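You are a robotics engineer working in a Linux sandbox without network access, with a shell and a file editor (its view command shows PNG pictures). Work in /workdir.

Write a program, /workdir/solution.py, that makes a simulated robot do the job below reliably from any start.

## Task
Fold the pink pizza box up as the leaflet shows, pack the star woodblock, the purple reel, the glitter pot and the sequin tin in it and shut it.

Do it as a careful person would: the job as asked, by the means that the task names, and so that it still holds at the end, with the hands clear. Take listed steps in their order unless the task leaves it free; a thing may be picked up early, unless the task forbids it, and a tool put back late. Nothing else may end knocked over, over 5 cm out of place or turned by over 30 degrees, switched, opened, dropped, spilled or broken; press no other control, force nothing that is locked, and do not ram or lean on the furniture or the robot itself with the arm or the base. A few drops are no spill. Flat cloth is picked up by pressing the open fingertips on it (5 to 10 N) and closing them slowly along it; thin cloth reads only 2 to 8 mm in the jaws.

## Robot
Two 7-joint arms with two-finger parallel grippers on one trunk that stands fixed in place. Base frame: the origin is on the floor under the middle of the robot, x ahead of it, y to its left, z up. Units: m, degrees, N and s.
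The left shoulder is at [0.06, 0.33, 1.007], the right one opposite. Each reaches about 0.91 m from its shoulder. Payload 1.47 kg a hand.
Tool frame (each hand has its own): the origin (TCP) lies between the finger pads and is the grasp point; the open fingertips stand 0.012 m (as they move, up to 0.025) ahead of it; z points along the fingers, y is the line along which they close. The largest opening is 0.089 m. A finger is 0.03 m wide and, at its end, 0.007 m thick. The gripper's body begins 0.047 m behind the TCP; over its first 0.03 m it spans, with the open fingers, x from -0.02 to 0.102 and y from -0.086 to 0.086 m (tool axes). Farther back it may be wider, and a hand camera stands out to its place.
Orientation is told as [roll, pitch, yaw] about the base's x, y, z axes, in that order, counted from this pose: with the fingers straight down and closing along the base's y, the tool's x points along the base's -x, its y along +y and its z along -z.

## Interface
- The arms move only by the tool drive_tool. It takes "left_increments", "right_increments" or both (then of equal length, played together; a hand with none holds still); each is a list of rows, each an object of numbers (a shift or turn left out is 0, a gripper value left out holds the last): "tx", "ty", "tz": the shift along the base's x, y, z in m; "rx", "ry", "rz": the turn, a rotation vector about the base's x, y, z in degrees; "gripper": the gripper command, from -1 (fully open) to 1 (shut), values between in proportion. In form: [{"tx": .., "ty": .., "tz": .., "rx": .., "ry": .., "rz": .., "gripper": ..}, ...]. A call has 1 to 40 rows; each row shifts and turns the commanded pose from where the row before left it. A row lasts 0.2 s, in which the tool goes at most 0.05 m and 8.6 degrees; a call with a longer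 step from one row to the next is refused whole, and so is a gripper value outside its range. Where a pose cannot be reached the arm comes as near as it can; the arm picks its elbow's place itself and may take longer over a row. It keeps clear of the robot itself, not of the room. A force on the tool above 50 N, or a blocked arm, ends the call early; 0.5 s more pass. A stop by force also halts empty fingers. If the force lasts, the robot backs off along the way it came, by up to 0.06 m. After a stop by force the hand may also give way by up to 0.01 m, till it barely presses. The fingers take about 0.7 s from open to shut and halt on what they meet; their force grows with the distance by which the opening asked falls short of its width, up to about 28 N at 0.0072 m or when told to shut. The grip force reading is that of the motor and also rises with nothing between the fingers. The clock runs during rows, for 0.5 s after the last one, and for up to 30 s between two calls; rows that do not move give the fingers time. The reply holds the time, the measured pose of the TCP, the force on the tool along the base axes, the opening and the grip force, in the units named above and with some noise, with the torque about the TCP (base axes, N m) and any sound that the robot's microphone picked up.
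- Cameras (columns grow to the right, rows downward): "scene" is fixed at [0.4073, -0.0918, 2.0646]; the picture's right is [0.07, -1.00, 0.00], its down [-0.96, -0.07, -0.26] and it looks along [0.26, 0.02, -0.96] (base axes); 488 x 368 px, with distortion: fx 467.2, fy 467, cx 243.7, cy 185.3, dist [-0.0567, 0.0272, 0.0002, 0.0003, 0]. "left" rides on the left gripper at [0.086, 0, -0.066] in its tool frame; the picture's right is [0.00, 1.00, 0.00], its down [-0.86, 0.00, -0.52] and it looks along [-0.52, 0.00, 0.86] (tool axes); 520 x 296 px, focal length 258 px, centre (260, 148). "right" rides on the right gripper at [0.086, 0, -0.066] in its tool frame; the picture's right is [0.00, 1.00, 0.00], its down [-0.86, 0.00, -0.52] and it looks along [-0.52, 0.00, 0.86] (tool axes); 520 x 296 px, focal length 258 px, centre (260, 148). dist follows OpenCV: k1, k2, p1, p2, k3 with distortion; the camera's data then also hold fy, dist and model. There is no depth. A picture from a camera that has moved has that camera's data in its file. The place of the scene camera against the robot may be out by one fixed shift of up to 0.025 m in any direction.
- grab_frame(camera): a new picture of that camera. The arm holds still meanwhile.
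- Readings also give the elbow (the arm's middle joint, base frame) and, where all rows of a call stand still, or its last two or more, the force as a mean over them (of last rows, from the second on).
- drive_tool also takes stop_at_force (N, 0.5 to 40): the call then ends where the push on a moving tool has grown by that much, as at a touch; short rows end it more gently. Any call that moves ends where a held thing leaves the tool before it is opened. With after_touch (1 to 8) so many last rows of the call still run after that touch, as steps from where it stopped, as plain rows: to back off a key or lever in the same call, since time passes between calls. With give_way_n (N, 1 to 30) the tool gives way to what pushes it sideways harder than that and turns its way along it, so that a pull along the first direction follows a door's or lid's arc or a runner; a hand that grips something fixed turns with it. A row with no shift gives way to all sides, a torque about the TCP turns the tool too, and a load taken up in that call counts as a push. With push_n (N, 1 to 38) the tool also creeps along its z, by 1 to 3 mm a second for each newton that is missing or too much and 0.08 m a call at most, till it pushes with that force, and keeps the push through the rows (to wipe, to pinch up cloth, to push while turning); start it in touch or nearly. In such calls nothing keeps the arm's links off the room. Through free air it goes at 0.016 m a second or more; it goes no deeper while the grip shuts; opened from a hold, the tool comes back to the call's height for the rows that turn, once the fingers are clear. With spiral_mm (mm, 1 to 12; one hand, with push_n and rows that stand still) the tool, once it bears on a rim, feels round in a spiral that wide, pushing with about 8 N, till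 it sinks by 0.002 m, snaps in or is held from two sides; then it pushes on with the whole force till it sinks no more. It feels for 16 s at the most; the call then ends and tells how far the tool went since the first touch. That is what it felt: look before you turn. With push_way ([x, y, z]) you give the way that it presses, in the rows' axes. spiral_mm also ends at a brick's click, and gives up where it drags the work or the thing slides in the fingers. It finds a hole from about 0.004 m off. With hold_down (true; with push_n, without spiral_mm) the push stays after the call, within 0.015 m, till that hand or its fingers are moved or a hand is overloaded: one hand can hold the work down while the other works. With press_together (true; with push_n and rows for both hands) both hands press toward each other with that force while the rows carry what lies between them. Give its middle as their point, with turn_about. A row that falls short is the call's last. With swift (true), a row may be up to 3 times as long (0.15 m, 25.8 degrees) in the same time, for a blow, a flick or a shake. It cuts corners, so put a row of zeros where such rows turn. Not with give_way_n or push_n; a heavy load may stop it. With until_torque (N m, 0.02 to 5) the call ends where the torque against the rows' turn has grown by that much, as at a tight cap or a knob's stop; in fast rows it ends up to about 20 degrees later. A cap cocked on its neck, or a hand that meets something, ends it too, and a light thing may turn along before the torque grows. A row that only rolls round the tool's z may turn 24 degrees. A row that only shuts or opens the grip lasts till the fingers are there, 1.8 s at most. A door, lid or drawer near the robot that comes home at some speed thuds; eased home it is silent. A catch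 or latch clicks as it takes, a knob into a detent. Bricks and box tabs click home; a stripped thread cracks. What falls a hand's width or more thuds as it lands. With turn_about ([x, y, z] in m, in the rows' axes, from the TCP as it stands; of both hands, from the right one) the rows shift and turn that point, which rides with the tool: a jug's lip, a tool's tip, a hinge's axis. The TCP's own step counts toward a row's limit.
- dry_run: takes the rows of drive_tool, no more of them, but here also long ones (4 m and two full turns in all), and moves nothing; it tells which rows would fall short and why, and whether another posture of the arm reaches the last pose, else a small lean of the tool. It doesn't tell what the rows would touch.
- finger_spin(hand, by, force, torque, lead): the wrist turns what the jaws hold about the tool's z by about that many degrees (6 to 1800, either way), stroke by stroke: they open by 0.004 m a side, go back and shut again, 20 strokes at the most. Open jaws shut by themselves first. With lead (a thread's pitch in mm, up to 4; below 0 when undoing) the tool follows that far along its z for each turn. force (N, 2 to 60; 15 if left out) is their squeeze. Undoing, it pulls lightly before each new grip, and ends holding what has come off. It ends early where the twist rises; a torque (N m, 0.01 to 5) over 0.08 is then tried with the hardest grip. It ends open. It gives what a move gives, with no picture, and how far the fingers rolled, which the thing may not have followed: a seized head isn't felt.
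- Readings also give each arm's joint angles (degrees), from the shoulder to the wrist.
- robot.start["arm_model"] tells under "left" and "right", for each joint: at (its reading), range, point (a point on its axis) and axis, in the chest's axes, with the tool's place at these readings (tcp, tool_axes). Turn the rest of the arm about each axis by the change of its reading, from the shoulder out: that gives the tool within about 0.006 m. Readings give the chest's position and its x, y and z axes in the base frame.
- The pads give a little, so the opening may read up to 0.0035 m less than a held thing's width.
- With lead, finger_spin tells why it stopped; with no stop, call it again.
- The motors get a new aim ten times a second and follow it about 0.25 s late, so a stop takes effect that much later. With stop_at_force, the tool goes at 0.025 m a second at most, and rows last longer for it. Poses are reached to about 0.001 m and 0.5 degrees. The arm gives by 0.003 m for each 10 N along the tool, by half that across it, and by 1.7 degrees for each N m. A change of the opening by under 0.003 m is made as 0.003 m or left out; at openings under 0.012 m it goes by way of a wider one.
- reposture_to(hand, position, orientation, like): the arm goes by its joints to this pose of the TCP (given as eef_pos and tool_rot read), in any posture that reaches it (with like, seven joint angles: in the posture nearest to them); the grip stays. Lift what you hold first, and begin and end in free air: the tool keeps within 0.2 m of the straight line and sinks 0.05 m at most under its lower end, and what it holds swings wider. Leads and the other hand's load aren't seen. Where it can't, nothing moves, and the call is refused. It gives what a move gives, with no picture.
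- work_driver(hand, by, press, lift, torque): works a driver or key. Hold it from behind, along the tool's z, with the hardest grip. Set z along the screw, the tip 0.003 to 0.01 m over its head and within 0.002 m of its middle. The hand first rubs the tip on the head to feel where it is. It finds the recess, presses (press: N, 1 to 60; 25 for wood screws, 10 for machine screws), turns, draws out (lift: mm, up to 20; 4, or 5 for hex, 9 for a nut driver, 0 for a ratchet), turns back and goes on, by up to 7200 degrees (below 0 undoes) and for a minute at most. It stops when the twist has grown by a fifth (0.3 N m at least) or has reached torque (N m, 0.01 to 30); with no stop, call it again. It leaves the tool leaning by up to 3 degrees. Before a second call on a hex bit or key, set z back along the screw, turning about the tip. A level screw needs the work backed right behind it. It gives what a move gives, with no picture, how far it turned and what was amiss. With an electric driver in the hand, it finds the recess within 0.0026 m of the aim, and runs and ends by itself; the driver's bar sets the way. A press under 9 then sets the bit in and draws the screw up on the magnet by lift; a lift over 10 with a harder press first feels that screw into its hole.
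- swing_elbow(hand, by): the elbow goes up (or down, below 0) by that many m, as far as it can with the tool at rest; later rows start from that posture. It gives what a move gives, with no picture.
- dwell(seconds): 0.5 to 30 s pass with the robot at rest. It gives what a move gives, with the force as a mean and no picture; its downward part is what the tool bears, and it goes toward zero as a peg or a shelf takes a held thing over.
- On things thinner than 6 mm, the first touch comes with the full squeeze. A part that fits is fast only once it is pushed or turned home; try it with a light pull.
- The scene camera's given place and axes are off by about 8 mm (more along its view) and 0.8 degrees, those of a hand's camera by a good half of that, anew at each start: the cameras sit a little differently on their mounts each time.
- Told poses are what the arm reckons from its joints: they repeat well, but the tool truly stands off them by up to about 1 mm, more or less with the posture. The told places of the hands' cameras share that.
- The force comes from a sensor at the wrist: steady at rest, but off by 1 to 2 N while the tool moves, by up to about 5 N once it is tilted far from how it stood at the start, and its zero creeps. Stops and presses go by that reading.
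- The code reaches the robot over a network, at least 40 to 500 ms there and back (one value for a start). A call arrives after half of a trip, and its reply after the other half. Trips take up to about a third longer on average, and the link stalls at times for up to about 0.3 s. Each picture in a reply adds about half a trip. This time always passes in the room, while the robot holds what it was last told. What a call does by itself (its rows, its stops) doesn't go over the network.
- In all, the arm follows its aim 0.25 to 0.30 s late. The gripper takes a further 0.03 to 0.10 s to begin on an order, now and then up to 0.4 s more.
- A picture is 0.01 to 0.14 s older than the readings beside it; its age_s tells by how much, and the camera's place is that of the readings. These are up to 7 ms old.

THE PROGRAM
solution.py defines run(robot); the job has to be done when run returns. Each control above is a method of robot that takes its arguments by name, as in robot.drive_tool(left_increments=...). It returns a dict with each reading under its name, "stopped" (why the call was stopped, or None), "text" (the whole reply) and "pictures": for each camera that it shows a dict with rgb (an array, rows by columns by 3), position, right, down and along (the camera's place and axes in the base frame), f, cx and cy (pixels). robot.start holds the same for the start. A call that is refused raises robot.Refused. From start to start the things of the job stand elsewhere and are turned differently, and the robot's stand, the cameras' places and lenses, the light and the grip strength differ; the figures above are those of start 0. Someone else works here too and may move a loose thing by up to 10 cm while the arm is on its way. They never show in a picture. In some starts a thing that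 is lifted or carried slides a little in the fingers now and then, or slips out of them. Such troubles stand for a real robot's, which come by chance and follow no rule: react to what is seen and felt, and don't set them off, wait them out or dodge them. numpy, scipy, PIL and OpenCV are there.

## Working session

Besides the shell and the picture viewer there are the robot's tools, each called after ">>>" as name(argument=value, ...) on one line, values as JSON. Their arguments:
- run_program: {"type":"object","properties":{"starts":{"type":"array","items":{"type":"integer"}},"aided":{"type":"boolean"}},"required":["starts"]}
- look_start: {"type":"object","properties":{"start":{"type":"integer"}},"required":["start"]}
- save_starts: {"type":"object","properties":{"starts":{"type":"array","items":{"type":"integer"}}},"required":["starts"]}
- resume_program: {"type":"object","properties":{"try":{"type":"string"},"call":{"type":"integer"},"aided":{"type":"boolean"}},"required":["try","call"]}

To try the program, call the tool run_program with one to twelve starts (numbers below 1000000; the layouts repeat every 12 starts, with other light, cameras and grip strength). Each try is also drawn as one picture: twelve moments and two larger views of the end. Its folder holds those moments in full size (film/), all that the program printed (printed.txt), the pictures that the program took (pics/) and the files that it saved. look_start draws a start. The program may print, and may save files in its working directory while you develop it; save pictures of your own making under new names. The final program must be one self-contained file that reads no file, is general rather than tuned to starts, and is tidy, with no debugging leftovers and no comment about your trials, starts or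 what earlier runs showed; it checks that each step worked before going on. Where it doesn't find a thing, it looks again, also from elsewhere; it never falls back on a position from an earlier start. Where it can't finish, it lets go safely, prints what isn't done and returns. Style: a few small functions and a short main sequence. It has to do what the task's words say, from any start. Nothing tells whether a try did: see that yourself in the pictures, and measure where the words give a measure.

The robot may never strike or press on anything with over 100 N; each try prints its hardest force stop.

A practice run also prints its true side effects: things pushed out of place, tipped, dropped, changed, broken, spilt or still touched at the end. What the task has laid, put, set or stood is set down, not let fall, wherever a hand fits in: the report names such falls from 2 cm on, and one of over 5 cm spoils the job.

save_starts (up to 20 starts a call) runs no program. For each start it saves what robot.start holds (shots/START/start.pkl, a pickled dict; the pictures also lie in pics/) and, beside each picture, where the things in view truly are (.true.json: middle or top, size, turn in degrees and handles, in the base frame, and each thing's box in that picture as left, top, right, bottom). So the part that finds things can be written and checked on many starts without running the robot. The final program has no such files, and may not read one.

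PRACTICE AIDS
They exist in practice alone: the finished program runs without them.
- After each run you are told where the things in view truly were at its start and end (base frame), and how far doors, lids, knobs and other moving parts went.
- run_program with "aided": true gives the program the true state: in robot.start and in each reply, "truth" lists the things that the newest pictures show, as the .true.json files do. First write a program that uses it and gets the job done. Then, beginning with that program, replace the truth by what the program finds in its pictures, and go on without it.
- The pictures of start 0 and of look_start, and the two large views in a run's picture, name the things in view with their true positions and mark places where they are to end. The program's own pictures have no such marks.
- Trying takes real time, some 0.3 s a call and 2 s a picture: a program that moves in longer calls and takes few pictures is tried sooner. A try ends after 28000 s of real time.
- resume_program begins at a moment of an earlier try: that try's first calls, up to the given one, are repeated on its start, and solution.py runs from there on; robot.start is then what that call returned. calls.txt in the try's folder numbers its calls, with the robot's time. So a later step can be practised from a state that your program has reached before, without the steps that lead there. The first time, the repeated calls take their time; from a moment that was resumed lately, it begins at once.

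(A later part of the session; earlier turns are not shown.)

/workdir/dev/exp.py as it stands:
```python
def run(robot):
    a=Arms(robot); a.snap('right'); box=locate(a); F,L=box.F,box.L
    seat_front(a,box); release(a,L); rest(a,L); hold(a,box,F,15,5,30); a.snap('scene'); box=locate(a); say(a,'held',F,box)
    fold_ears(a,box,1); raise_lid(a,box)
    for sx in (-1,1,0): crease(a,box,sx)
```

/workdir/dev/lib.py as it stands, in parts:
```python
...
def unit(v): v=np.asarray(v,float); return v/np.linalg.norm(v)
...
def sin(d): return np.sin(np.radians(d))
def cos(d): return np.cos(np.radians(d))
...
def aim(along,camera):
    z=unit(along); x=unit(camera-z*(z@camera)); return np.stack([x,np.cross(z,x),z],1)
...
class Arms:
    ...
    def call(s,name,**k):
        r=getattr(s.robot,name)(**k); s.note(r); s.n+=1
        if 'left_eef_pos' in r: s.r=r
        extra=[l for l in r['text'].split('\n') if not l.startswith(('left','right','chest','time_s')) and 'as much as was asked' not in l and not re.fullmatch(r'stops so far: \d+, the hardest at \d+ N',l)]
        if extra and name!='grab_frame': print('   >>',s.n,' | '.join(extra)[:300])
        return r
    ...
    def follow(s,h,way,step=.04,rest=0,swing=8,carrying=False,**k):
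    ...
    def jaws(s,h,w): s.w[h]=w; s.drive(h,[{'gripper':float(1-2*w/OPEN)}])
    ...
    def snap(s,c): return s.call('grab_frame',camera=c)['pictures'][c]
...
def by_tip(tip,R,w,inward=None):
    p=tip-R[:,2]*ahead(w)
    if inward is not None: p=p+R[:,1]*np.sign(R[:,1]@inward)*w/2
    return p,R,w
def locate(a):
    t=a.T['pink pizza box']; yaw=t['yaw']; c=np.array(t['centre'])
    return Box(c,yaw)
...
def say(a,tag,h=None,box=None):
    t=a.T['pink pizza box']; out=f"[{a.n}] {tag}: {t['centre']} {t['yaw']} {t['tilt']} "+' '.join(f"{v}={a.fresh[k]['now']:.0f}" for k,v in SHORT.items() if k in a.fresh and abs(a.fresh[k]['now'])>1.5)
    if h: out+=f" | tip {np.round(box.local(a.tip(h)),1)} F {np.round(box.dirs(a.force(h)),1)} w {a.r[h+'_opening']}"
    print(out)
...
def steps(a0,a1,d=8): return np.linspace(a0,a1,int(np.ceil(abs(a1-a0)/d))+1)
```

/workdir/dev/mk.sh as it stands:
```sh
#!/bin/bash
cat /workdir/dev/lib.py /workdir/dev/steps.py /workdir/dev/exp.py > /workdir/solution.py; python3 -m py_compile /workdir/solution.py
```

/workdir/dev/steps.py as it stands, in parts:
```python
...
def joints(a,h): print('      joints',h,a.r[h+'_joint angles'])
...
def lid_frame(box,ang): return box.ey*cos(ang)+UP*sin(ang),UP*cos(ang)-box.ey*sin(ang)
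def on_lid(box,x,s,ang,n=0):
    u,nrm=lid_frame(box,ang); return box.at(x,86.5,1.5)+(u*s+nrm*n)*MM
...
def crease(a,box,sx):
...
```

```bash
cd /workdir; cat dev/steps.py; echo ------; cat dev/exp.py
```

```text
EDGE=.485
def rest(a,h):
    p,R=a.pose(h); home=np.array([.45,.36*SIDE[h],.98])
    if p[2]<TABLE+.14: a.follow(h,[(np.r_[p[:2],TABLE+.15],R,None)])
    try: a.call('reposture_to',hand=h,position=home.tolist(),orientation=[0,0,180],like=[0,0,0,110,0,70,0])
    except a.robot.Refused:
        print('   rest refused',h); a.travel(h,(home,join(np.zeros(3),0),None),.15)
def joints(a,h): print('      joints',h,a.r[h+'_joint angles'])
def drag(a,goal,step=.005,force=10):
    box=locate(a); h='left' if box.o[1]>0 else 'right'
    R=leaning(box.o-shoulder(h)-UP*(box.o-shoulder(h))[2],10,box.ex)
    a.travel(h,by_tip(box.at(0,10,15),R,0)); touch(a,h)
    a.drive(h,[{}]*5+a.rows(h,[(a.pose(h)[0]+np.r_[goal-box.o[:2],0]*1.16,R,None)],step),push_n=force,push_way=[0,0,-1])
    release(a,h); say(a,'dragged'); print('   goal',goal); rest(a,h)
def grip_side(a,box,h,lean=0):
    own=box.ey*(1 if h==box.L else -1); R=leaning(-own,lean,own)
    a.travel(h,by_tip(box.at(-86,45,19),R,.045))
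    a.follow(h,[by_tip(box.at(-82,45,16),R,.02)]); a.jaws(h,0); say(a,'gripped',h,box)
def carry(a,h,box,goal):
    p,R=a.pose(h); com=box.at(0,70,0); com1=goal.at(0,70,0); d=wrap(goal.yaw-box.yaw); turning=abs(d)>90
    if turning:
        s=np.sign(box.ey[1]); d=d if d*s>0 else d+360*s
    way=[]
    for t in np.linspace(0,1,int(max(abs(d)/5,np.linalg.norm(com1-com)/.012))+2):
        Q=turn(UP,d*t); c=com+(com1-com)*t
        if turning: c[0]=np.interp(t,[0,.2,.8,1],[com[0],EDGE+.03,EDGE+.03,com1[0]])
        way.append((c+Q@(p-com)+UP*.002,Q@R,None))
    way.append((way[-1][0]-UP*.002,way[-1][1],None))
    a.follow(h,way); say(a,'carried',h,goal)
    if np.linalg.norm(locate(a).o-goal.o)>.012: raise Failed('carry')
def let_go(a,h): a.jaws(h,.045); a.shift(h,UP*.06)
def press(a,h,force): a.drive(h,[{}]*6,push_n=force,push_way=[0,0,-1],hold_down=True)
def finger_at(point,push,R,w,side=None):
    "TCP pose at which the finger on that side (or the shut pair) just touches a face at point, pushing along push"
    signs=(-1,1) if side is None else (np.sign(R[:,1]@side),)
    corners=np.array([(x,s*t,-d) for x in (-15,15) for s in signs for t,d in ((0,0),(7,0),(13,10))])*MM@R.T
    tip=point-push*max(corners@push)
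    return by_tip(tip,R,w,None if side is None else -side)
def on_flap(hinge,out,up,r,ang):
    push=up*cos(ang)-out*sin(ang)
    return hinge+(out*cos(ang)+up*sin(ang))*r*MM-push*1.5*MM,push
def fold_side(a):
    box=locate(a); F,L=box.F,box.L
    hold(a,box,F,10,-45); say(a,'held',F,box); box=locate(a)
    w=.036; hinge=box.at(-81.5,35,1.5)
    def P(t): return finger_at(*on_flap(hinge,-box.ex,UP,28,t),leaning(box.ex,np.interp(t,[50,125],[48,25]),box.ey),w,-box.ex)
    p,R,_=P(-33); a.travel(L,(p-box.ex*.03,R,w))
    a.follow(L,[P(t) for t in steps(-33,125)],.008,rest=2); say(a,'bent',L,box)
    for t in range(133,170,5):
        a.follow(L,[P(t)],.008,rest=2); f=-a.force(L)@on_flap(hinge,-box.ex,UP,28,140)[1]; say(a,f'to {t} {f:.1f}',L,box)
        if f>11: break
    a.call('dwell',seconds=25); say(a,'dwell',L,box)
    a.follow(L,[P(t) for t in steps(t,70,16)],.012); a.shift(L,UP*.05); say(a,'left',L,box)
    release(a,F)
def fold_ear(a,box,h,sx,sy,final=172):
    R=aim(-UP,box.ey*sy)
    hinge=box.at(sx*(81.5+2),sy*83.5,20)
    def at(t): return finger_at(*on_flap(hinge,box.ey*sy,-box.ex*sx,np.interp(t,[0,60,120,170],[46,36,30,28]),t),R,0)
    a.travel(h,at(-40),.09)
    a.follow(h,[at(t) for t in steps(-40,final)],.008,rest=2); say(a,'ear bent',h,box)
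    a.follow(h,[at(t) for t in steps(final,100,15)],.012); a.shift(h,UP*.035); say(a,'ear',h,box)
    if sy>0: return
    def wall(t,z): return finger_at(box.at(sx*(83+36.5*cos(t)),sy*55,z),-box.ex*sx,R,0)
    a.follow(h,[wall(55,55),wall(55,20)],.02); a.follow(h,[wall(93,20)],.008,rest=1); say(a,'nudged',h,box)
    a.follow(h,[wall(70,20),wall(70,55)],.012); say(a,'wall',h,box)
def fold_ears(a,box,sy):
    h=box.F if sy<0 else box.L
    for sx in (-1,1): fold_ear(a,box,h,sx,sy)
def on_front(box,x,wall,roll,r=26):
    p=box.at(x,-86.5,1.5); out=-box.ey
    for length,ang in ((38.5,wall),(6,wall+min(roll*.85,90))): p=p+(out*cos(ang)+UP*sin(ang))*length*MM
    return on_flap(p,out,UP,r,wall+roll)
def raise_front(a,box):
    F=box.F; w=.036
    def P(wall,roll):
        d=turn(UP,-15*np.sign(box.ey[1])*np.interp(wall,[20,70],[1,0]))@box.ey
        return finger_at(*on_front(box,np.interp(wall,[20,90],[-66,-50]),wall,roll),leaning(d,np.interp(roll,[0,110],[48,25]),box.ex),w,-box.ey)
    p,R,_=P(-13,0); a.travel(F,(p-box.ey*.035,R,w)); joints(a,F)
    a.follow(F,[P(t,0) for t in steps(-13,93,5)],.008,rest=2); say(a,'front up',F,box)
    for t0 in (0,40,80):
        a.follow(F,[P(93,t) for t in steps(t0,t0+40)],.008,rest=2); say(a,'rolled',F,box)
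    a.follow(F,[P(93,t) for t in steps(120,56,16)]+[P(t,56) for t in steps(93,45,16)],.012); a.shift(F,-box.ey*.03+UP*.02); say(a,'left',F,box); a.snap(F)
def two_tips(back,front,camera):
    "pose with one pad's tip edge at each point"
    y=unit(front-back); z=np.cross(camera,y); z=z if z[2]<0 else -z
    return by_tip((back+front)/2,aim(z,camera),np.linalg.norm(front-back))
def roll_front(a,box):
    F=box.F
    def P(roll,back=0):
        front,_=on_front(box,0,90,roll,24); low=box.at(0,-88.5,np.interp(roll,[50,120,180],[22,14,16]))
        p,R,w=two_tips(low,front,box.ex); return p-box.ey*back,R,w
    a.travel(F,P(50,.06)); joints(a,F); a.follow(F,[P(50)],.008,rest=2); say(a,'backed',F,box)
    for t0,t1 in ((50,90),(90,120),(120,150),(150,170)):
        a.follow(F,[P(t) for t in steps(t0,t1,5)],.008,rest=2); say(a,'rolling',F,box)
    a.follow(F,[P(180)[:2]+(None,)],.004); a.jaws(F,0); say(a,'pinched',F,box); a.snap(F)
def seat_front(a,box):
    F=box.F; R=aim(-UP,box.ex)
    a.travel(F,by_tip(box.at(0,-82,52),R,0),.08); touch(a,F); a.drive(F,[{}]*6,push_n=12,push_way=[0,0,-1]); say(a,'seated',F,box)
    a.shift(F,UP*.04); say(a,'off',F,box)
def lid_frame(box,ang): return box.ey*cos(ang)+UP*sin(ang),UP*cos(ang)-box.ey*sin(ang)
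def on_lid(box,x,s,ang,n=0):
    u,nrm=lid_frame(box,ang); return box.at(x,86.5,1.5)+(u*s+nrm*n)*MM
def raise_lid(a,box):
    L=box.L; w=.04
    def P(t):
        d=turn(UP,15*np.sign(box.ey[1])*np.interp(t,[10,40],[0,0]))@-box.ey
        return finger_at(on_lid(box,-103,170,t,-1.5),lid_frame(box,t)[1],leaning(d,min(48,90-t),box.ex),w,box.ey)
    p,R,_=P(-7); a.travel(L,(p+box.ey*.04,R,w)); joints(a,L)
    a.follow(L,[P(t) for t in steps(-7,20,3)],.01); say(a,'lid 20',L,box)
    a.follow(L,[P(t) for t in steps(20,90,5)],.02,rest=2); say(a,'lid up',L,box); joints(a,L)
def crease(a,box,sx):
    "sx=-1,1: wings; 0: flap"
    L=box.L
    def pose(back,front,lid=90,w=None):
        u,n=lid_frame(box,lid); U=box.ex*sx if sx else u
        hinge=on_lid(box,77*sx,170 if sx else 201.5,lid)
        b,f=[hinge+(U*p[0]+n*p[1])*MM for p in (back,front)]
        c=unit(np.subtract(front,back)); lead=-U*c[1]+n*c[0]; gap=np.linalg.norm(f-b)
        p,R,_=by_tip((b+f)/2-lead*.015,aim(-u,-sx*lead),gap) if sx else by_tip((b+f)/2,aim(lead,box.ex),gap)
        return p,R,gap if w is None else w
    def flap(t,r,side): return np.array([r*cos(t)-side*1.5*sin(t),r*sin(t)+side*1.5*cos(t)])
    def gripped(t): return pose(flap(t,11,-1),flap(t,11,1),90 if sx else 90-t/2,0)
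    def swung(t,w): return pose((-20,-1.5),(-20+w*sin(t),-1.5+w*cos(t)))
    a.follow(L,[pose((11,-1.5),(11,45))],.02); a.follow(L,[pose((11,-1.5),(11,15)),pose((11,-2),(11,2),w=0)],.006); say(a,'gripped',L,box)
    a.follow(L,[gripped(t) for t in steps(0,60)],.012,rest=1); say(a,'twist 60',L,box)
    a.follow(L,[gripped(t) for t in steps(60,110)],.012,rest=1); say(a,'twist 110',L,box); joints(a,L); a.snap('scene')
    a.follow(L,[gripped(t) for t in steps(110,30)],.02); say(a,'back',L,box)
    a.follow(L,[swung(0,60)],.008,rest=1); say(a,'free',L,box)
    a.follow(L,[swung(t,60) for t in steps(0,72)]+[swung(72,42)],.012,rest=1); say(a,'behind',L,box); joints(a,L)
    def rolled(t): return pose((np.interp(t,[90,170],[-20,-25]),-1.5),flap(t,23,-1))
    a.follow(L,[rolled(t) for t in steps(36,100)],.008,rest=1); say(a,'roll 100',L,box)
    a.follow(L,[rolled(t) for t in steps(100,165)],.008,rest=1); say(a,'roll 165',L,box)
    a.follow(L,[pose((-27,-1.5),(-27,4.5),w=0)],.008); a.jaws(L,0); say(a,'pinched',L,box)
    a.call('dwell',seconds=8)
    a.follow(L,[swung(0,48)],.006,rest=2); say(a,'creased',L,box); a.snap('scene')
------
def run(robot):
    a=Arms(robot); a.snap('right'); box=locate(a); F,L=box.F,box.L
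    seat_front(a,box); release(a,L); rest(a,L); hold(a,box,F,15,5,30); a.snap('scene'); box=locate(a); say(a,'held',F,box)
    fold_ears(a,box,1); raise_lid(a,box)
    for sx in (-1,1,0): crease(a,box,sx)
```

```bash
cd /workdir; cat runs/027_start1/printed.txt | cut -c1-260; ls runs/027_start1 runs/027_start1/pics runs/027_start1/film
```

```text
   >> 5 heard: click, click
[5] seated: [0.521, -0.07, 0.741] 0.0 0 Ls=88 Rs=88 Lfe=90 Rfe=90 Lbe=-12 Rbe=-9 fw=90 top=81 in=98 | tip [  0.6 -80.6  42. ] F [-6.  -1.6 12.1] w 0.0
[6] off: [0.521, -0.07, 0.741] 0.0 0 Ls=88 Rs=88 Lfe=90 Rfe=90 Lbe=-12 Rbe=-9 fw=89 top=81 in=98 | tip [ -0.  -82.   76.1] F [-0.5 -0.7  0.1] w 0.0
[16] held: [0.518, -0.066, 0.741] 0.0 0 Ls=88 Rs=88 Lfe=90 Rfe=90 Lbe=-12 Rbe=-9 fw=89 top=81 in=98 | tip [19.   1.4  4.1] F [ 3.   2.1 20.2] w 0.0
[19] ear bent: [0.518, -0.066, 0.741] 0.0 0 Ls=88 Rs=88 Lfe=90 Rfe=90 Lbe=172 Rbe=-9 fw=89 top=81 in=98 | tip [-62.6  58.1  20.2] F [ 1.9 -0.1 -0.8] w 0.0
[21] ear: [0.518, -0.066, 0.741] 0.0 0 Ls=88 Rs=88 Lfe=90 Rfe=90 Lbe=92 Rbe=-9 fw=89 top=81 in=98 | tip [-49.9  97.1  55.4] F [ 0.1  0.1 -0.5] w 0.0
[24] ear bent: [0.518, -0.066, 0.741] 0.0 0 Ls=88 Rs=88 Lfe=90 Rfe=90 Lbe=92 Rbe=170 fw=89 top=81 in=98 | tip [62.5 58.1 20.7] F [-0.4  0.  -0.3] w 0.0
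[26] ear: [0.518, -0.066, 0.741] 0.0 0 Ls=88 Rs=88 Lfe=90 Rfe=90 Lbe=92 Rbe=90 fw=89 top=81 in=98 | tip [49.  96.1 54.8] F [ 0.4 -0.2 -0.3] w 0.0
      joints left [-55.0, 26.7, 47.5, 144.9, 50.7, 36.6, -55.5]
[29] lid 20: [0.518, -0.066, 0.741] 0.0 0 Ls=88 Rs=88 Lfe=90 Rfe=90 Rbe=90 fw=89 top=81 in=98 | tip [-102.4  233.2   73.1] F [-0.7  2.  -2.6] w 0.04
[30] lid up: [0.518, -0.066, 0.741] 0.0 0 Ls=88 Rs=88 Lfe=90 Rfe=90 Rbe=90 fw=89 top=81 in=98 bw=81 | tip [-102.4   68.1  171.7] F [0.7 0.5 0. ] w 0.04
      joints left [-61.4, -45.0, 86.9, 113.9, 46.7, 75.2, 9.4]
[32] gripped: [0.518, -0.066, 0.741] 0.0 0 Ls=88 Rs=88 Rfe=90 Rbe=90 fw=89 top=81 in=98 bw=84 | tip [-102.7   87.4  172.1] F [-0.5  1.   2.3] w 0.0032
[33] twist 60: [0.518, -0.066, 0.741] 0.0 0 Ls=88 Rs=88 Rfe=90 Rbe=90 fw=89 top=81 in=98 bw=87 Lw=60 | tip [-90.1  63.9 171.7] F [-1.5  1.8  2.8] w 0.0032
[34] twist 110: [0.518, -0.066, 0.741] 0.0 0 Ls=88 Rs=88 Rfe=90 Rbe=90 fw=89 top=81 in=98 bw=87 Lw=110 | tip [-68.4  62.  171.9] F [-2.7  1.5  2.3] w 0.0032
      joints left [-72.4, -62.9, 82.2, 105.1, 61.9, 89.8, 110.7]
[36] back: [0.518, -0.066, 0.741] 0.0 0 Ls=88 Rs=88 Rfe=90 Rbe=90 fw=89 top=81 in=98 bw=85 Lw=31 | tip [-99.1  73.3 171.7] F [-0.6  0.4  5. ] w 0.0032
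[37] free: [0.524, -0.064, 0.742] -4.0 0 Ls=88 Rs=88 Rfe=90 Rbe=90 fw=89 top=81 in=98 bw=80 Lw=107 | tip [-76.8  57.5 169.5] F [-11.2   1.7   3.1] w 0.0608
[38] behind: [0.529, -0.062, 0.744] -7.0 2 Ls=88 Rs=88 Lfe=90 Rfe=90 Rbe=90 fw=89 top=81 in=98 bw=83 Lw=72 | tip [-81.3  94.7 172.4] F [-13.7   2.2   5.4] w 0.0403
      joints left [-65.0, -28.3, 93.7, 115.8, 32.1, 65.7, -57.9]
[39] roll 100: [0.529, -0.063, 0.742] -8.0 0 Ls=88 Rs=88 Lfe=90 Rfe=90 fw=89 top=81 in=98 bw=83 Lw=94 | tip [-77.6  85.6 168.3] F [-8.4  1.6 -0.7] w 0.0317
[40] roll 165: [0.529, -0.063, 0.743] -8.0 1 Ls=88 Rs=88 Lfe=90 Rfe=90 fw=89 top=81 in=98 bw=83 Lw=103 | tip [-68.2  88.7 171. ] F [-8.8  1.6 -1.7] w 0.0088
[42] pinched: [0.529, -0.063, 0.743] -8.0 1 Ls=88 Rs=88 Lfe=90 Rfe=90 fw=89 top=81 in=98 bw=84 Lw=110 | tip [-64.5  85.4 171.3] F [-9.   2.1 -1.8] w 0.0
[44] creased: [0.528, -0.064, 0.741] -8.0 0 Ls=88 Rs=88 Lfe=90 Rfe=90 fw=89 top=81 in=98 bw=82 Lw=96 | tip [-69.5  64.1 173.3] F [-2.4  1.2 -1.4] w 0.0483
[47] gripped: [0.527, -0.064, 0.741] -8.0 0 Ls=88 Rs=88 Lfe=90 Rfe=90 Lbe=92 Rbe=90 fw=89 top=81 in=98 bw=35 | tip [103.3  86.8 172.7] F [ 0.4 -0.1 -0.3] w 0.0
[48] twist 60: [0.527, -0.064, 0.741] -8.0 0 Ls=88 Rs=88 Lfe=90 Rfe=90 Lbe=92 Rbe=90 fw=89 top=81 in=98 bw=35 | tip [ 90.   64.1 171.9] F [0.3 0.1 0. ] w 0.0
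[49] twist 110: [0.527, -0.064, 0.741] -8.0 0 Ls=88 Rs=88 Lfe=90 Rfe=90 Lbe=92 Rbe=90 fw=89 top=81 in=98 bw=35 | tip [ 68.4  62.2 171.1] F [0.3 0.2 0. ] w 0.0
      joints left [-110.9, -45.2, 122.6, 76.5, 37.9, 78.0, -97.6]
[51] back: [0.527, -0.064, 0.741] -8.0 0 Ls=88 Rs=88 Lfe=90 Rfe=90 Lbe=92 Rbe=90 fw=89 top=81 in=98 bw=35 | tip [ 99.3  73.3 172.2] F [ 0.4  0.2 -0.4] w 0.0
[52] free: [0.527, -0.064, 0.741] -8.0 0 Ls=88 Rs=88 Lfe=90 Rfe=90 Lbe=92 Rbe=90 fw=89 top=81 in=98 bw=35 | tip [ 71.5  58.7 171.2] F [-0.1  0.  -0.1] w 0.06
[53] behind: [0.526, -0.064, 0.741] -8.0 0 Ls=88 Rs=88 Lfe=90 Rfe=90 Lbe=92 Rbe=90 fw=89 top=81 in=98 bw=35 | tip [ 82.   95.9 171.5] F [ 0.3 -0.2 -0.2] w 0.0419
      joints left [-106.0, -60.4, 98.3, 76.6, 59.5, 89.5, 71.6]
[54] roll 100: [0.526, -0.064, 0.741] -8.0 0 Ls=88 Rs=88 Lfe=90 Rfe=90 Lbe=92 Rbe=90 fw=89 top=81 in=98 bw=35 | tip [ 77.9  84.6 171.1] F [ 0.2  0.2 -0.1] w 0.032
[55] roll 165: [0.526, -0.064, 0.741] -8.0 0 Ls=88 Rs=88 Lfe=90 Rfe=90 Lbe=92 Rbe=90 fw=89 top=81 in=98 bw=35 | tip [ 66.9  88.1 171.6] F [0.3 0.  0. ] w 0.0091
[57] pinched: [0.526, -0.064, 0.741] -8.0 0 Ls=88 Rs=88 Lfe=90 Rfe=90 Lbe=92 Rbe=90 fw=89 top=81 in=98 bw=35 | tip [ 65.6  85.1 171.7] F [ 0.5  0.3 -0.3] w 0.0
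[59] creased: [0.526, -0.064, 0.741] -7.0 0 Ls=88 Rs=88 Lfe=90 Rfe=90 Lbe=92 Rbe=90 fw=89 top=81 in=98 bw=35 | tip [ 71.8  64.3 171.7] F [0.2 0.  0. ] w 0.048
[62] gripped: [0.526, -0.064, 0.741] -7.0 0 Ls=88 Rs=88 Lfe=90 Rfe=90 Lbe=92 Rbe=90 fw=89 top=81 in=98 bw=35 | tip [  0.2  86.1 214.6] F [ 0.5  0.  -0.2] w 0.0
[63] twist 60: [0.525, -0.065, 0.741] -7.0 0 Ls=88 Rs=88 Lfe=90 Rfe=90 Lbe=92 Rbe=90 fw=89 top=81 in=98 bw=35 | tip [ -0.5 181.8 185.9] F [-0.1 -1.6  0.5] w 0.0
[64] twist 110: [0.525, -0.065, 0.741] -7.0 0 Ls=88 Rs=88 Lfe=90 Rfe=90 Rbe=90 fw=89 top=81 in=98 Lw=63 | tip [  0.  241.9 123.5] F [-0.3 -2.8  0.3] w 0.0
      joints left [-88.8, -74.6, 100.7, 92.8, 19.5, 84.7, 9.9]
[66] back: [0.525, -0.065, 0.741] -7.0 0 Ls=88 Rs=88 Lfe=90 Rfe=90 Lbe=92 Rbe=90 fw=89 top=81 in=98 bw=35 | tip [  0.2 135.6 206.8] F [ 0.1 -0.8  0.2] w 0.0
[67] free: [0.525, -0.065, 0.741] -7.0 0 Ls=88 Rs=88 Lfe=90 Rfe=90 Lbe=92 Rbe=90 fw=89 top=81 in=98 bw=35 | tip [ -0.3  58.6 183.6] F [ 0.3 -0.1 -0.1] w 0.0595
[68] behind: [0.525, -0.065, 0.741] -7.0 0 Ls=88 Rs=88 Lfe=90 Rfe=90 Lbe=92 Rbe=90 fw=89 top=81 in=98 bw=35 | tip [  0.7  81.6 202.8] F [-0.9  1.7 -2.9] w 0.0416
      joints left [-114.3, -27.9, 117.1, 123.1, 98.3, 91.1, -44.6]
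[69] roll 100: [0.525, -0.065, 0.741] -7.0 0 Ls=88 Rs=88 Lfe=90 Rfe=90 Lbe=92 Rbe=90 fw=89 top=81 in=98 bw=35 | tip [ -0.5  76.  191.6] F [-0.2  1.4 -1.4] w 0.0296
[70] roll 165: [0.525, -0.065, 0.741] -7.0 0 Ls=88 Rs=88 Lfe=90 Rfe=90 Lbe=92 Rbe=90 fw=89 top=81 in=98 bw=35 | tip [ -0.3  83.2 179.2] F [ 0.1  0.8 -0.8] w 0.0091
[72] pinched: [0.525, -0.065, 0.741] -7.0 0 Ls=88 Rs=88 Lfe=90 Rfe=90 Lbe=92 Rbe=90 fw=89 top=81 in=98 bw=35 | tip [  0.1  85.3 176.8] F [ 0.1  0.  -0.1] w 0.0
[74] creased: [0.525, -0.065, 0.741] -7.0 0 Ls=88 Rs=88 Lfe=90 Rfe=90 Lbe=92 Rbe=90 fw=89 top=81 in=98 bw=35 | tip [  0.4  64.5 182.7] F [0.2 0.2 0.1] w 0.048
runs/027_start1:
calls.txt
film
film.png
pics
printed.txt
solution.py

runs/027_start1/film:
00_281s.png
01_296s.png
02_328s.png
03_346s.png
04_364s.png
05_408s.png
06_410s.png
07_447s.png
08_449s.png
09_460s.png
10_490s.png
11_490s.png

runs/027_start1/pics:
144_right.json
144_right.png
145_right.json
145_right.png
161_scene.json
161_scene.png
182_scene.json
182_scene.png
193_scene.json
193_scene.png
198_scene.json
198_scene.png
209_scene.json
209_scene.png
214_scene.json
214_scene.png
225_scene.json
225_scene.png
```

View /workdir/leaf.png

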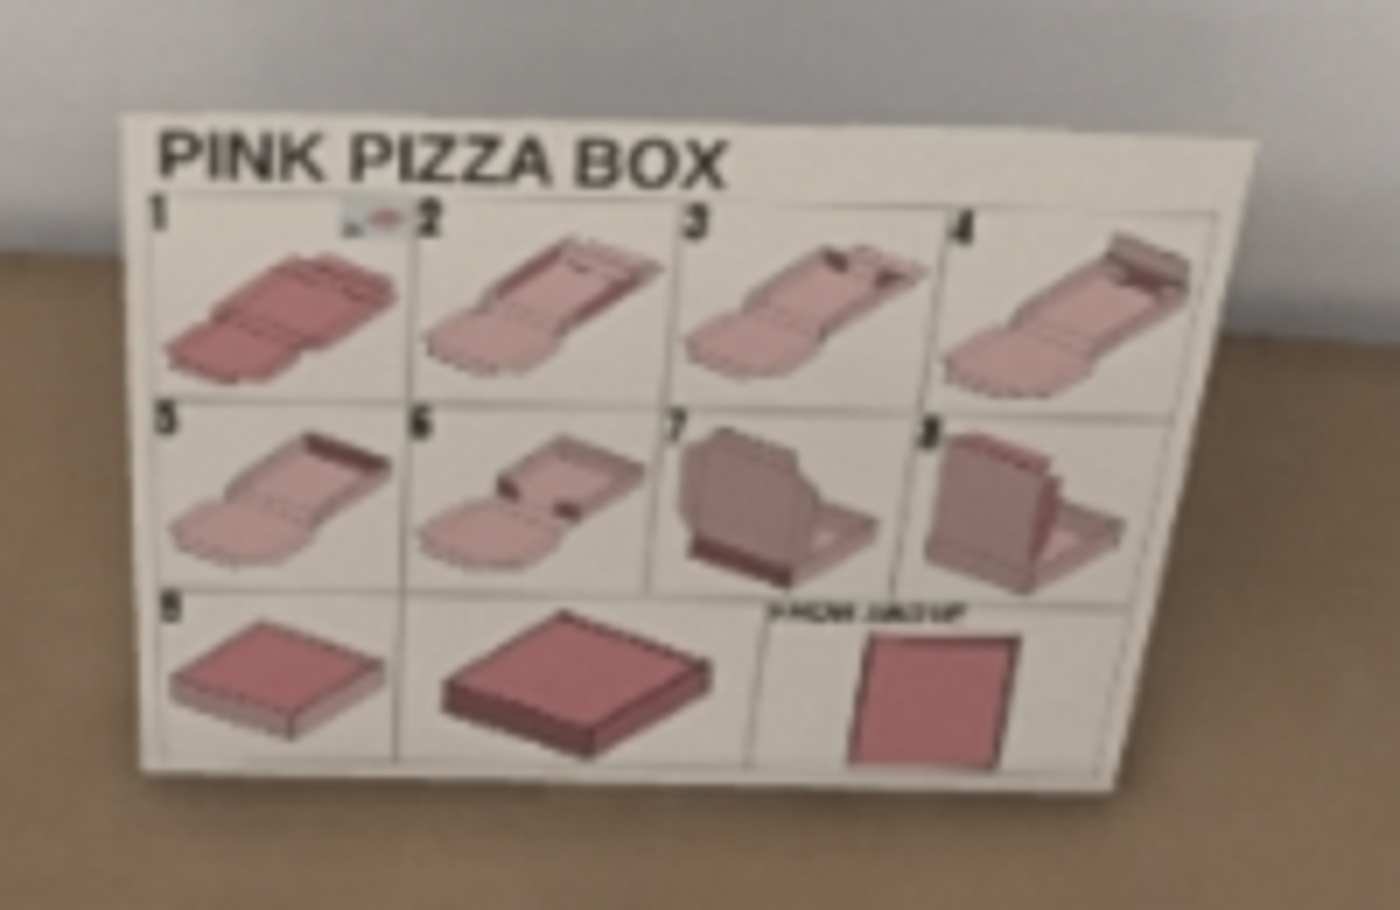

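```bash
cd /workdir; sed -n 140,162p runs/027_start1/calls.txt | cut -c1-200; cat dev/sheet.py; cat dev/log.sh
```

```text
140 356.4 s drive_tool
141 357.5 s drive_tool
142 361.5 s drive_tool
143 364.1 s drive_tool
144 367.9 s drive_tool
145 372.1 s drive_tool
146 373.7 s drive_tool
147 375.5 s drive_tool
148 378.3 s drive_tool
149 380.9 s drive_tool
150 381.2 s grab_frame
151 385.1 s drive_tool
152 386.9 s drive_tool
153 390.5 s drive_tool
154 393.3 s drive_tool
155 396.3 s drive_tool
156 397.7 s drive_tool
157 398.8 s drive_tool
158 407.5 s dwell
159 409.5 s drive_tool
160 409.8 s grab_frame
161 412.5 s drive_tool
162 414.3 s drive_tool
import sys,glob
from PIL import Image,ImageDraw
run=sorted(glob.glob('/workdir/runs/*'))[-1]
args=sys.argv[1:]
if args and args[0].startswith('runs/'): run='/workdir/'+args.pop(0)
cols=int(args[0]) if args else 3; sc=float(args[1]) if len(args)>1 else 1
fs=[f for f in sorted(glob.glob(run+'/pics/*.png')) if '/000_' not in f]
if len(args)>2: fs=eval('fs['+args[2]+']') if ':' in args[2] else [fs[int(i)] for i in args[2].split(',')]
w,h=int(520*sc),int(296*sc)
if any('scene' in f for f in fs): h=int(368*sc)
W=Image.new('RGB',(w*cols,h*((len(fs)+cols-1)//cols)))
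for i,f in enumerate(fs):
    im=Image.open(f).convert('RGB'); im=im.resize((int(im.width*sc),int(im.height*sc)),Image.BICUBIC); ImageDraw.Draw(im).text((3,3),f.split('/')[-1][:-4],fill=(0,0,255))
    W.paste(im,((i%cols)*w,(i//cols)*h))
W.save('/workdir/a.png'); print(run,len(fs))
#!/bin/bash
d=$(ls -d /workdir/runs/* | tail -1); echo $d; cut -c1-230 $d/printed.txt | tail -n +${1:-1} | head -${2:-200}
```

View /workdir/runs/027_start1/film.png

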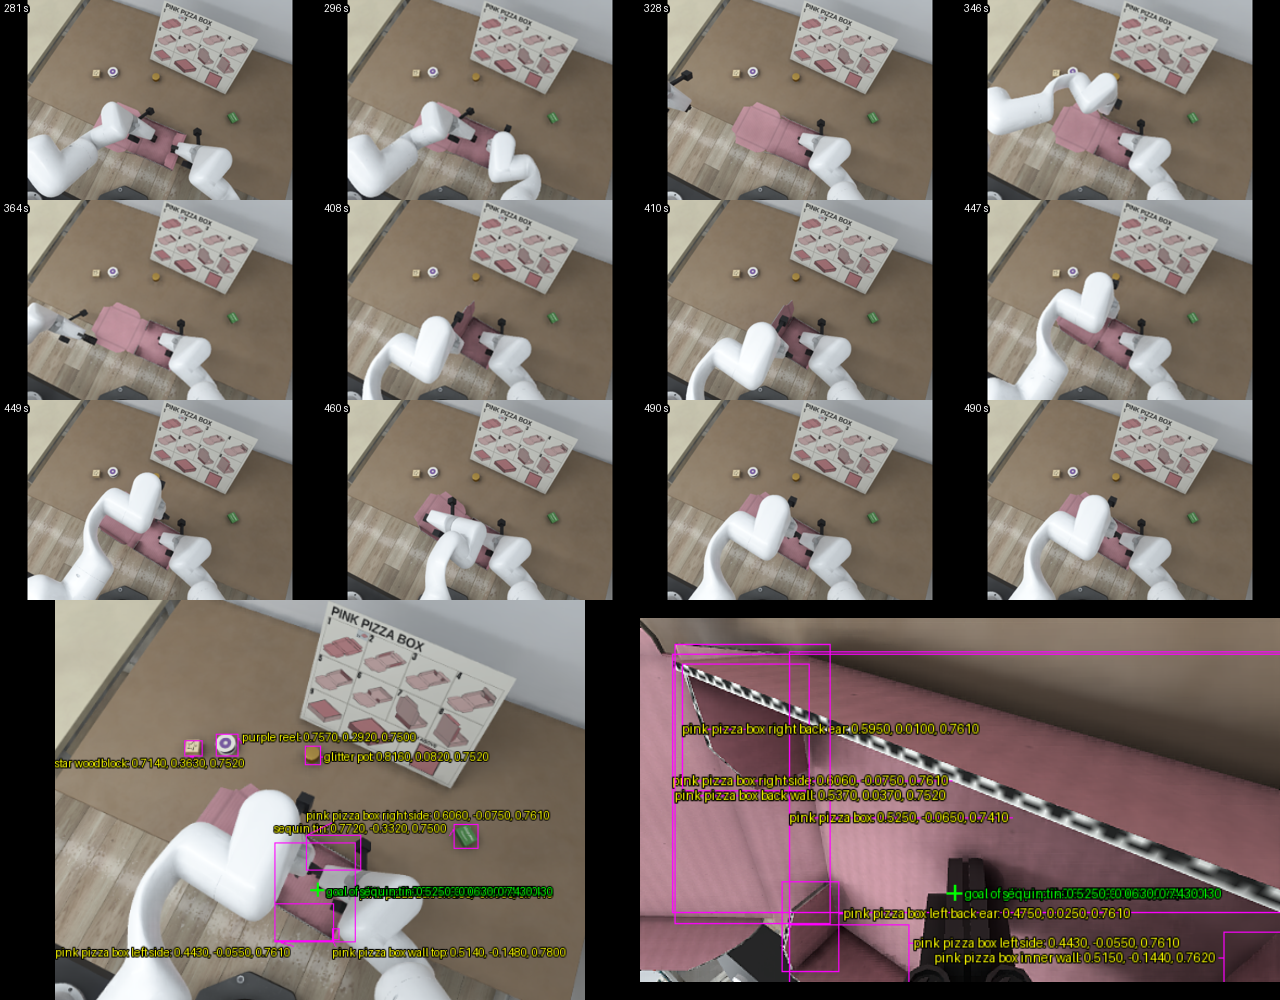

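```bash
cd /workdir; python3 - <<'E'
s=open('dev/steps.py').read()
i=s.index('def crease(')
s=s[:i]+'''def crease(a,box,sx,skip=0):
    "sx=-1,1: wings; 0: flap"
    L=box.L
    def pose(back,front,lid=90,w=None):
        u,n=lid_frame(box,lid); U=box.ex*sx if sx else u
        hinge=on_lid(box,77*sx,170 if sx else 201.5,lid)
        b,f=[hinge+(U*p[0]+n*p[1])*MM for p in (back,front)]
        c=unit(np.subtract(front,back)); lead=-U*c[1]+n*c[0]; gap=np.linalg.norm(f-b)
        p,R,_=by_tip((b+f)/2-lead*.015,aim(-u,-sx*lead),gap) if sx else by_tip((b+f)/2,aim(lead,box.ex),gap)
        return p,R,gap if w is None else w
    def flap(t,r,side): return np.array([r*cos(t)-side*1.5*sin(t),r*sin(t)+side*1.5*cos(t)])
    def gripped(t): return pose(flap(t,11,-1),flap(t,11,1),90 if sx else 90-t/2,0)
    def swung(t,w): return pose((-20,-1.5),(-20+w*sin(t),-1.5+w*cos(t)))
    if not skip:
        a.follow(L,[pose((11,-1.5),(11,45))],.02); a.follow(L,[pose((11,-1.5),(11,15)),pose((11,-2),(11,2),w=0)],.006); say(a,'gripped',L,box)
        a.follow(L,[gripped(t) for t in steps(0,100)],.012,rest=1); say(a,'twist 100',L,box); joints(a,L)
    a.follow(L,[gripped(t) for t in steps(skip or 100,0)],.02); say(a,'back',L,box)
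    a.jaws(L,.014); say(a,'eased',L,box)
    a.follow(L,[pose((-8,-3),(-8,11))],.006); say(a,'slid',L,box)
    a.follow(L,[pose((-10,-1.5),(-10,30)),swung(0,60)],.004,rest=1); say(a,'free',L,box); a.snap(L)
    a.follow(L,[swung(t,60) for t in steps(0,72)]+[swung(72,42)],.012,rest=1); say(a,'behind',L,box); joints(a,L)
    def rolled(t): return pose((np.interp(t,[90,170],[-20,-25]),-1.5),flap(t,23,-1))
    a.follow(L,[rolled(t) for t in steps(36,100)],.008,rest=1); say(a,'roll 100',L,box)
    a.follow(L,[rolled(t) for t in steps(100,165)],.008,rest=1); say(a,'roll 165',L,box)
    a.follow(L,[pose((-27,-1.5),(-27,4.5),w=0)],.008); a.jaws(L,0); say(a,'pinched',L,box)
    a.call('dwell',seconds=8)
    a.follow(L,[swung(0,48)],.003,rest=2); say(a,'creased',L,box); a.snap('scene'); say(a,'creased',L,box)
'''
open('dev/steps.py','w').write(s)
open('dev/exp.py','w').write('''def run(robot):
    a=Arms(robot); a.snap('scene'); box=locate(a); F,L=box.F,box.L; a.w[L]=0
    crease(a,box,-1,30); crease(a,box,1); crease(a,box,0)
''')
E
dev/mk.sh
```

```text
(no output)
```

>>> resume_program(try="027_start1", call=151, aided=true)

```text
start 1: the program ran to its end; ended at 504 s after 46 calls; force stops 0; side effects: kit box is still touched; kit box flap is still touched; picture: runs/028_start1/film.png
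truly, at the start (base frame, m): pink pizza box middle [0.639, 0.068, 0.741], turned -179.0 degrees; star woodblock middle [0.714, 0.363, 0.752], turned -156.0 degrees; pink pizza box inside top [0.639, 0.066, 0.743], turned -179.0 degrees; purple reel middle [0.757, 0.292, 0.75], turned -75.0 degrees; glitter pot middle [0.816, 0.082, 0.752], turned -32.0 degrees; sequin tin middle [0.772, -0.332, 0.75], turned -131.0 degrees; pink pizza box inner wall middle [0.636, 0.218, 0.741], turned to 0.0 degrees (shut 90.0, open 0.0); pink pizza box wall top middle [0.636, 0.196, 0.741], turned to 0.0 degrees (shut 90.0, open 0.0); pink pizza box front wall middle [0.637, 0.174, 0.741], turned to -0.0 degrees (shut 90.0, open 0.0); pink pizza box right front ear middle [0.536, 0.173, 0.741], turned to 0.0 degrees (shut 90.0, open 0.0); pink pizza box right back ear middle [0.541, -0.039, 0.741], turned to 0.0 degrees (shut 90.0, open 0.0); pink pizza box left front ear middle [0.737, 0.177, 0.741], turned to 0.0 degrees (shut 90.0, open 0.0); pink pizza box right lid wing middle [0.552, -0.143, 0.741], turned to 0.0 degrees (shut 90.0, open 0.0); pink pizza box right side middle [0.538, 0.066, 0.741], turned to 0.0 degrees (shut 90.0, open 0.0); pink pizza box lid middle [0.643, -0.138, 0.741], turned to 0.0 degrees (shut 90.0, open 0.0); pink pizza box back wall middle [0.641, -0.038, 0.741], turned to -0.0 degrees (shut 90.0, open 0.0)
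truly, at the end (base frame, m): pink pizza box middle [0.515, -0.065, 0.741], turned 1.0 degrees; star woodblock middle [0.714, 0.363, 0.752], turned -156.0 degrees; pink pizza box inside top [0.515, -0.063, 0.743], turned 1.0 degrees; purple reel middle [0.757, 0.292, 0.75], turned -75.0 degrees; glitter pot middle [0.816, 0.082, 0.752], turned -32.0 degrees; sequin tin middle [0.772, -0.332, 0.75], turned -131.0 degrees; pink pizza box lid flap middle [0.513, 0.011, 0.93], turned to 30.1 degrees (shut 90.0, open 0.0); pink pizza box right side middle [0.597, -0.063, 0.761], turned to 88.2 degrees (shut 90.0, open 0.0); pink pizza box inner wall middle [0.516, -0.145, 0.762], turned to 97.5 degrees (shut 90.0, open 0.0); pink pizza box wall top middle [0.516, -0.148, 0.78], turned to 81.3 degrees (shut 90.0, open 0.0); pink pizza box front wall middle [0.516, -0.152, 0.761], turned to 89.3 degrees (shut 90.0, open 0.0); pink pizza box right front ear middle [0.575, -0.147, 0.761], turned to 89.5 degrees (shut 90.0, open 0.0); pink pizza box left side middle [0.433, -0.066, 0.761], turned to 88.2 degrees (shut 90.0, open 0.0); pink pizza box right back ear middle [0.573, 0.019, 0.761], turned to 90.3 degrees (shut 90.0, open 0.0); pink pizza box lid middle [0.513, 0.038, 0.84], turned to 73.2 degrees (shut 90.0, open 0.0); pink pizza box back wall middle [0.513, 0.039, 0.751], turned to 28.9 degrees (shut 90.0, open 0.0)
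truly, parts that move: pink pizza box inner wall turns from 90 (shut) to 0 (open) degrees: 0 at the start, 0 to 102.4 on the way, 97.5 at the end; pink pizza box wall top turns from 90 (shut) to 0 (open) degrees: 0 at the start, 0 to 81.3 on the way, 81.3 at the end; pink pizza box front wall turns from 90 (shut) to 0 (open) degrees: -0 at the start, -0 to 90.1 on the way, 89.3 at the end; pink pizza box right front ear turns from 90 (shut) to 0 (open) degrees: 0 at the start, 0 to 90.5 on the way, 89.5 at the end; pink pizza box right back ear turns from 90 (shut) to 0 (open) degrees: 0 at the start, -9.4 to 170.2 on the way, 90.3 at the end; pink pizza box left front ear turns from 90 (shut) to 0 (open) degrees: 0 at the start, 0 to 0 on the way, 0 at the end; pink pizza box right lid wing turns from 90 (shut) to 0 (open) degrees: 0 at the start, -5.4 to 109.5 on the way, 64.3 at the end; pink pizza box right side turns from 90 (shut) to 0 (open) degrees: 0 at the start, 0 to 88.3 on the way, 88.2 at the end
[27] pinched: [0.511, -0.063, 0.742] 2.0 1 Ls=88 Rs=88 Rfe=90 Rbe=90 fw=89 top=81 in=98 bw=78 Rw=109 | tip [ 65.4  86.3 171.6] F [ 8.3 -0.8  0.9] w 0.0304
[29] creased: [0.512, -0.064, 0.741] 3.0 0 Ls=88 Rs=88 Rfe=90 Rbe=90 fw=89 top=81 in=98 bw=87 Rw=64 | tip [ 69.   63.5 169.6] F [0.4 0.4 0.1] w 0.0483
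[30] creased: [0.512, -0.064, 0.741] 3.0 0 Ls=88 Rs=88 Rfe=90 Rbe=90 fw=89 top=81 in=98 bw=87 Rw=64 | tip [ 69.   63.5 169.6] F [0.4 0.4 0.1] w 0.0483
[32] gripped: [0.513, -0.064, 0.741] 2.0 0 Ls=88 Rs=88 Rfe=90 Rbe=90 fw=89 top=81 in=98 bw=85 lid=6 flap=-2 | tip [  0.4  86.4 214.8] F [2.1 0.1 1.2] w 0.0035
[33] twist 100: [0.514, -0.064, 0.741] 1.0 0 Ls=88 Rs=88 Rfe=90 Rbe=90 fw=89 top=81 in=98 lid=2 flap=100 Rw=64 | tip [ -0.7 233.3 137.7] F [-1.6 -0.6  2.6] w 0.0032
      joints left [-88.7, -70.9, 99.5, 92.9, 20.9, 85.4, 8.7]
[34] back: [0.514, -0.065, 0.742] 1.0 0 Ls=88 Rs=88 Rfe=90 Rbe=90 fw=89 top=81 in=98 bw=86 lid=6 | tip [  2.6  85.3 215.3] F [ 6.1  0.9 -0.1] w 0.0035
[35] eased: [0.514, -0.065, 0.741] 1.0 0 Ls=88 Rs=88 Rfe=90 Rbe=90 fw=89 top=81 in=98 bw=84 lid=6 flap=21 | tip [  2.   84.6 215.1] F [ 0.1  0.2 -0.2] w 0.0141
[36] slid: [0.514, -0.065, 0.741] 1.0 0 Ls=88 Rs=88 Rfe=90 Rbe=90 fw=89 top=81 in=98 bw=84 lid=7 flap=19 | tip [ -1.8  83.8 193.4] F [ 0.5  0.1 -0.4] w 0.0141
[37] free: [0.514, -0.065, 0.741] 1.0 0 Ls=88 Rs=88 Rfe=90 Rbe=90 fw=89 top=81 in=98 bw=86 lid=6 flap=19 | tip [  0.   57.3 183.1] F [ 0.2  0.6 -0.2] w 0.06
[39] behind: [0.514, -0.065, 0.741] 1.0 0 Ls=88 Rs=88 Rfe=90 Rbe=90 fw=89 top=81 in=98 bw=85 lid=7 flap=18 | tip [  0.1  81.3 208.5] F [-3.6  2.3  6.8] w 0.044
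      joints left [-114.1, -26.7, 117.2, 123.3, 98.1, 90.5, -44.6]
[40] roll 100: [0.514, -0.065, 0.741] 1.0 0 Ls=88 Rs=88 Rfe=90 Rbe=90 fw=89 top=81 in=98 bw=34 lid=66 flap=46 | tip [  0.4  77.2 187.7] F [0.1 1.2 3.1] w 0.0344
[41] roll 165: [0.515, -0.065, 0.741] 1.0 0 Ls=88 Rs=88 Rfe=90 Rbe=90 fw=89 top=81 in=98 bw=3 lid=96 flap=33 | tip [  0.4  83.  179.4] F [1.6 0.7 3.3] w 0.0125
[43] pinched: [0.515, -0.065, 0.741] 1.0 0 Ls=88 Rs=88 Rfe=90 Lbe=92 Rbe=90 fw=89 top=81 in=98 flap=37 | tip [  0.3  85.6 178.1] F [ 1.2 -0.7  8.4] w 0.008
[45] creased: [0.515, -0.065, 0.741] 1.0 0 Ls=88 Rs=88 Rfe=90 Rbe=90 fw=89 top=81 in=98 bw=29 lid=73 flap=30 | tip [ -1.3  63.3 179.3] F [ 0.2  0.2 -0.1] w 0.0477
[46] creased: [0.515, -0.065, 0.741] 1.0 0 Ls=88 Rs=88 Rfe=90 Rbe=90 fw=89 top=81 in=98 bw=29 lid=73 flap=30 | tip [ -1.3  63.3 179.3] F [ 0.2  0.2 -0.1] w 0.0477
```

```bash
cd /workdir; dev/log.sh 1 34 | sed 's/Ls=88 Rs=88//; s/fw=89 top=81 in=98//'; python3 dev/sheet.py 3 1
```

```text
/workdir/runs/028_start1 7bash: dev/log.sh: Permission denied
```

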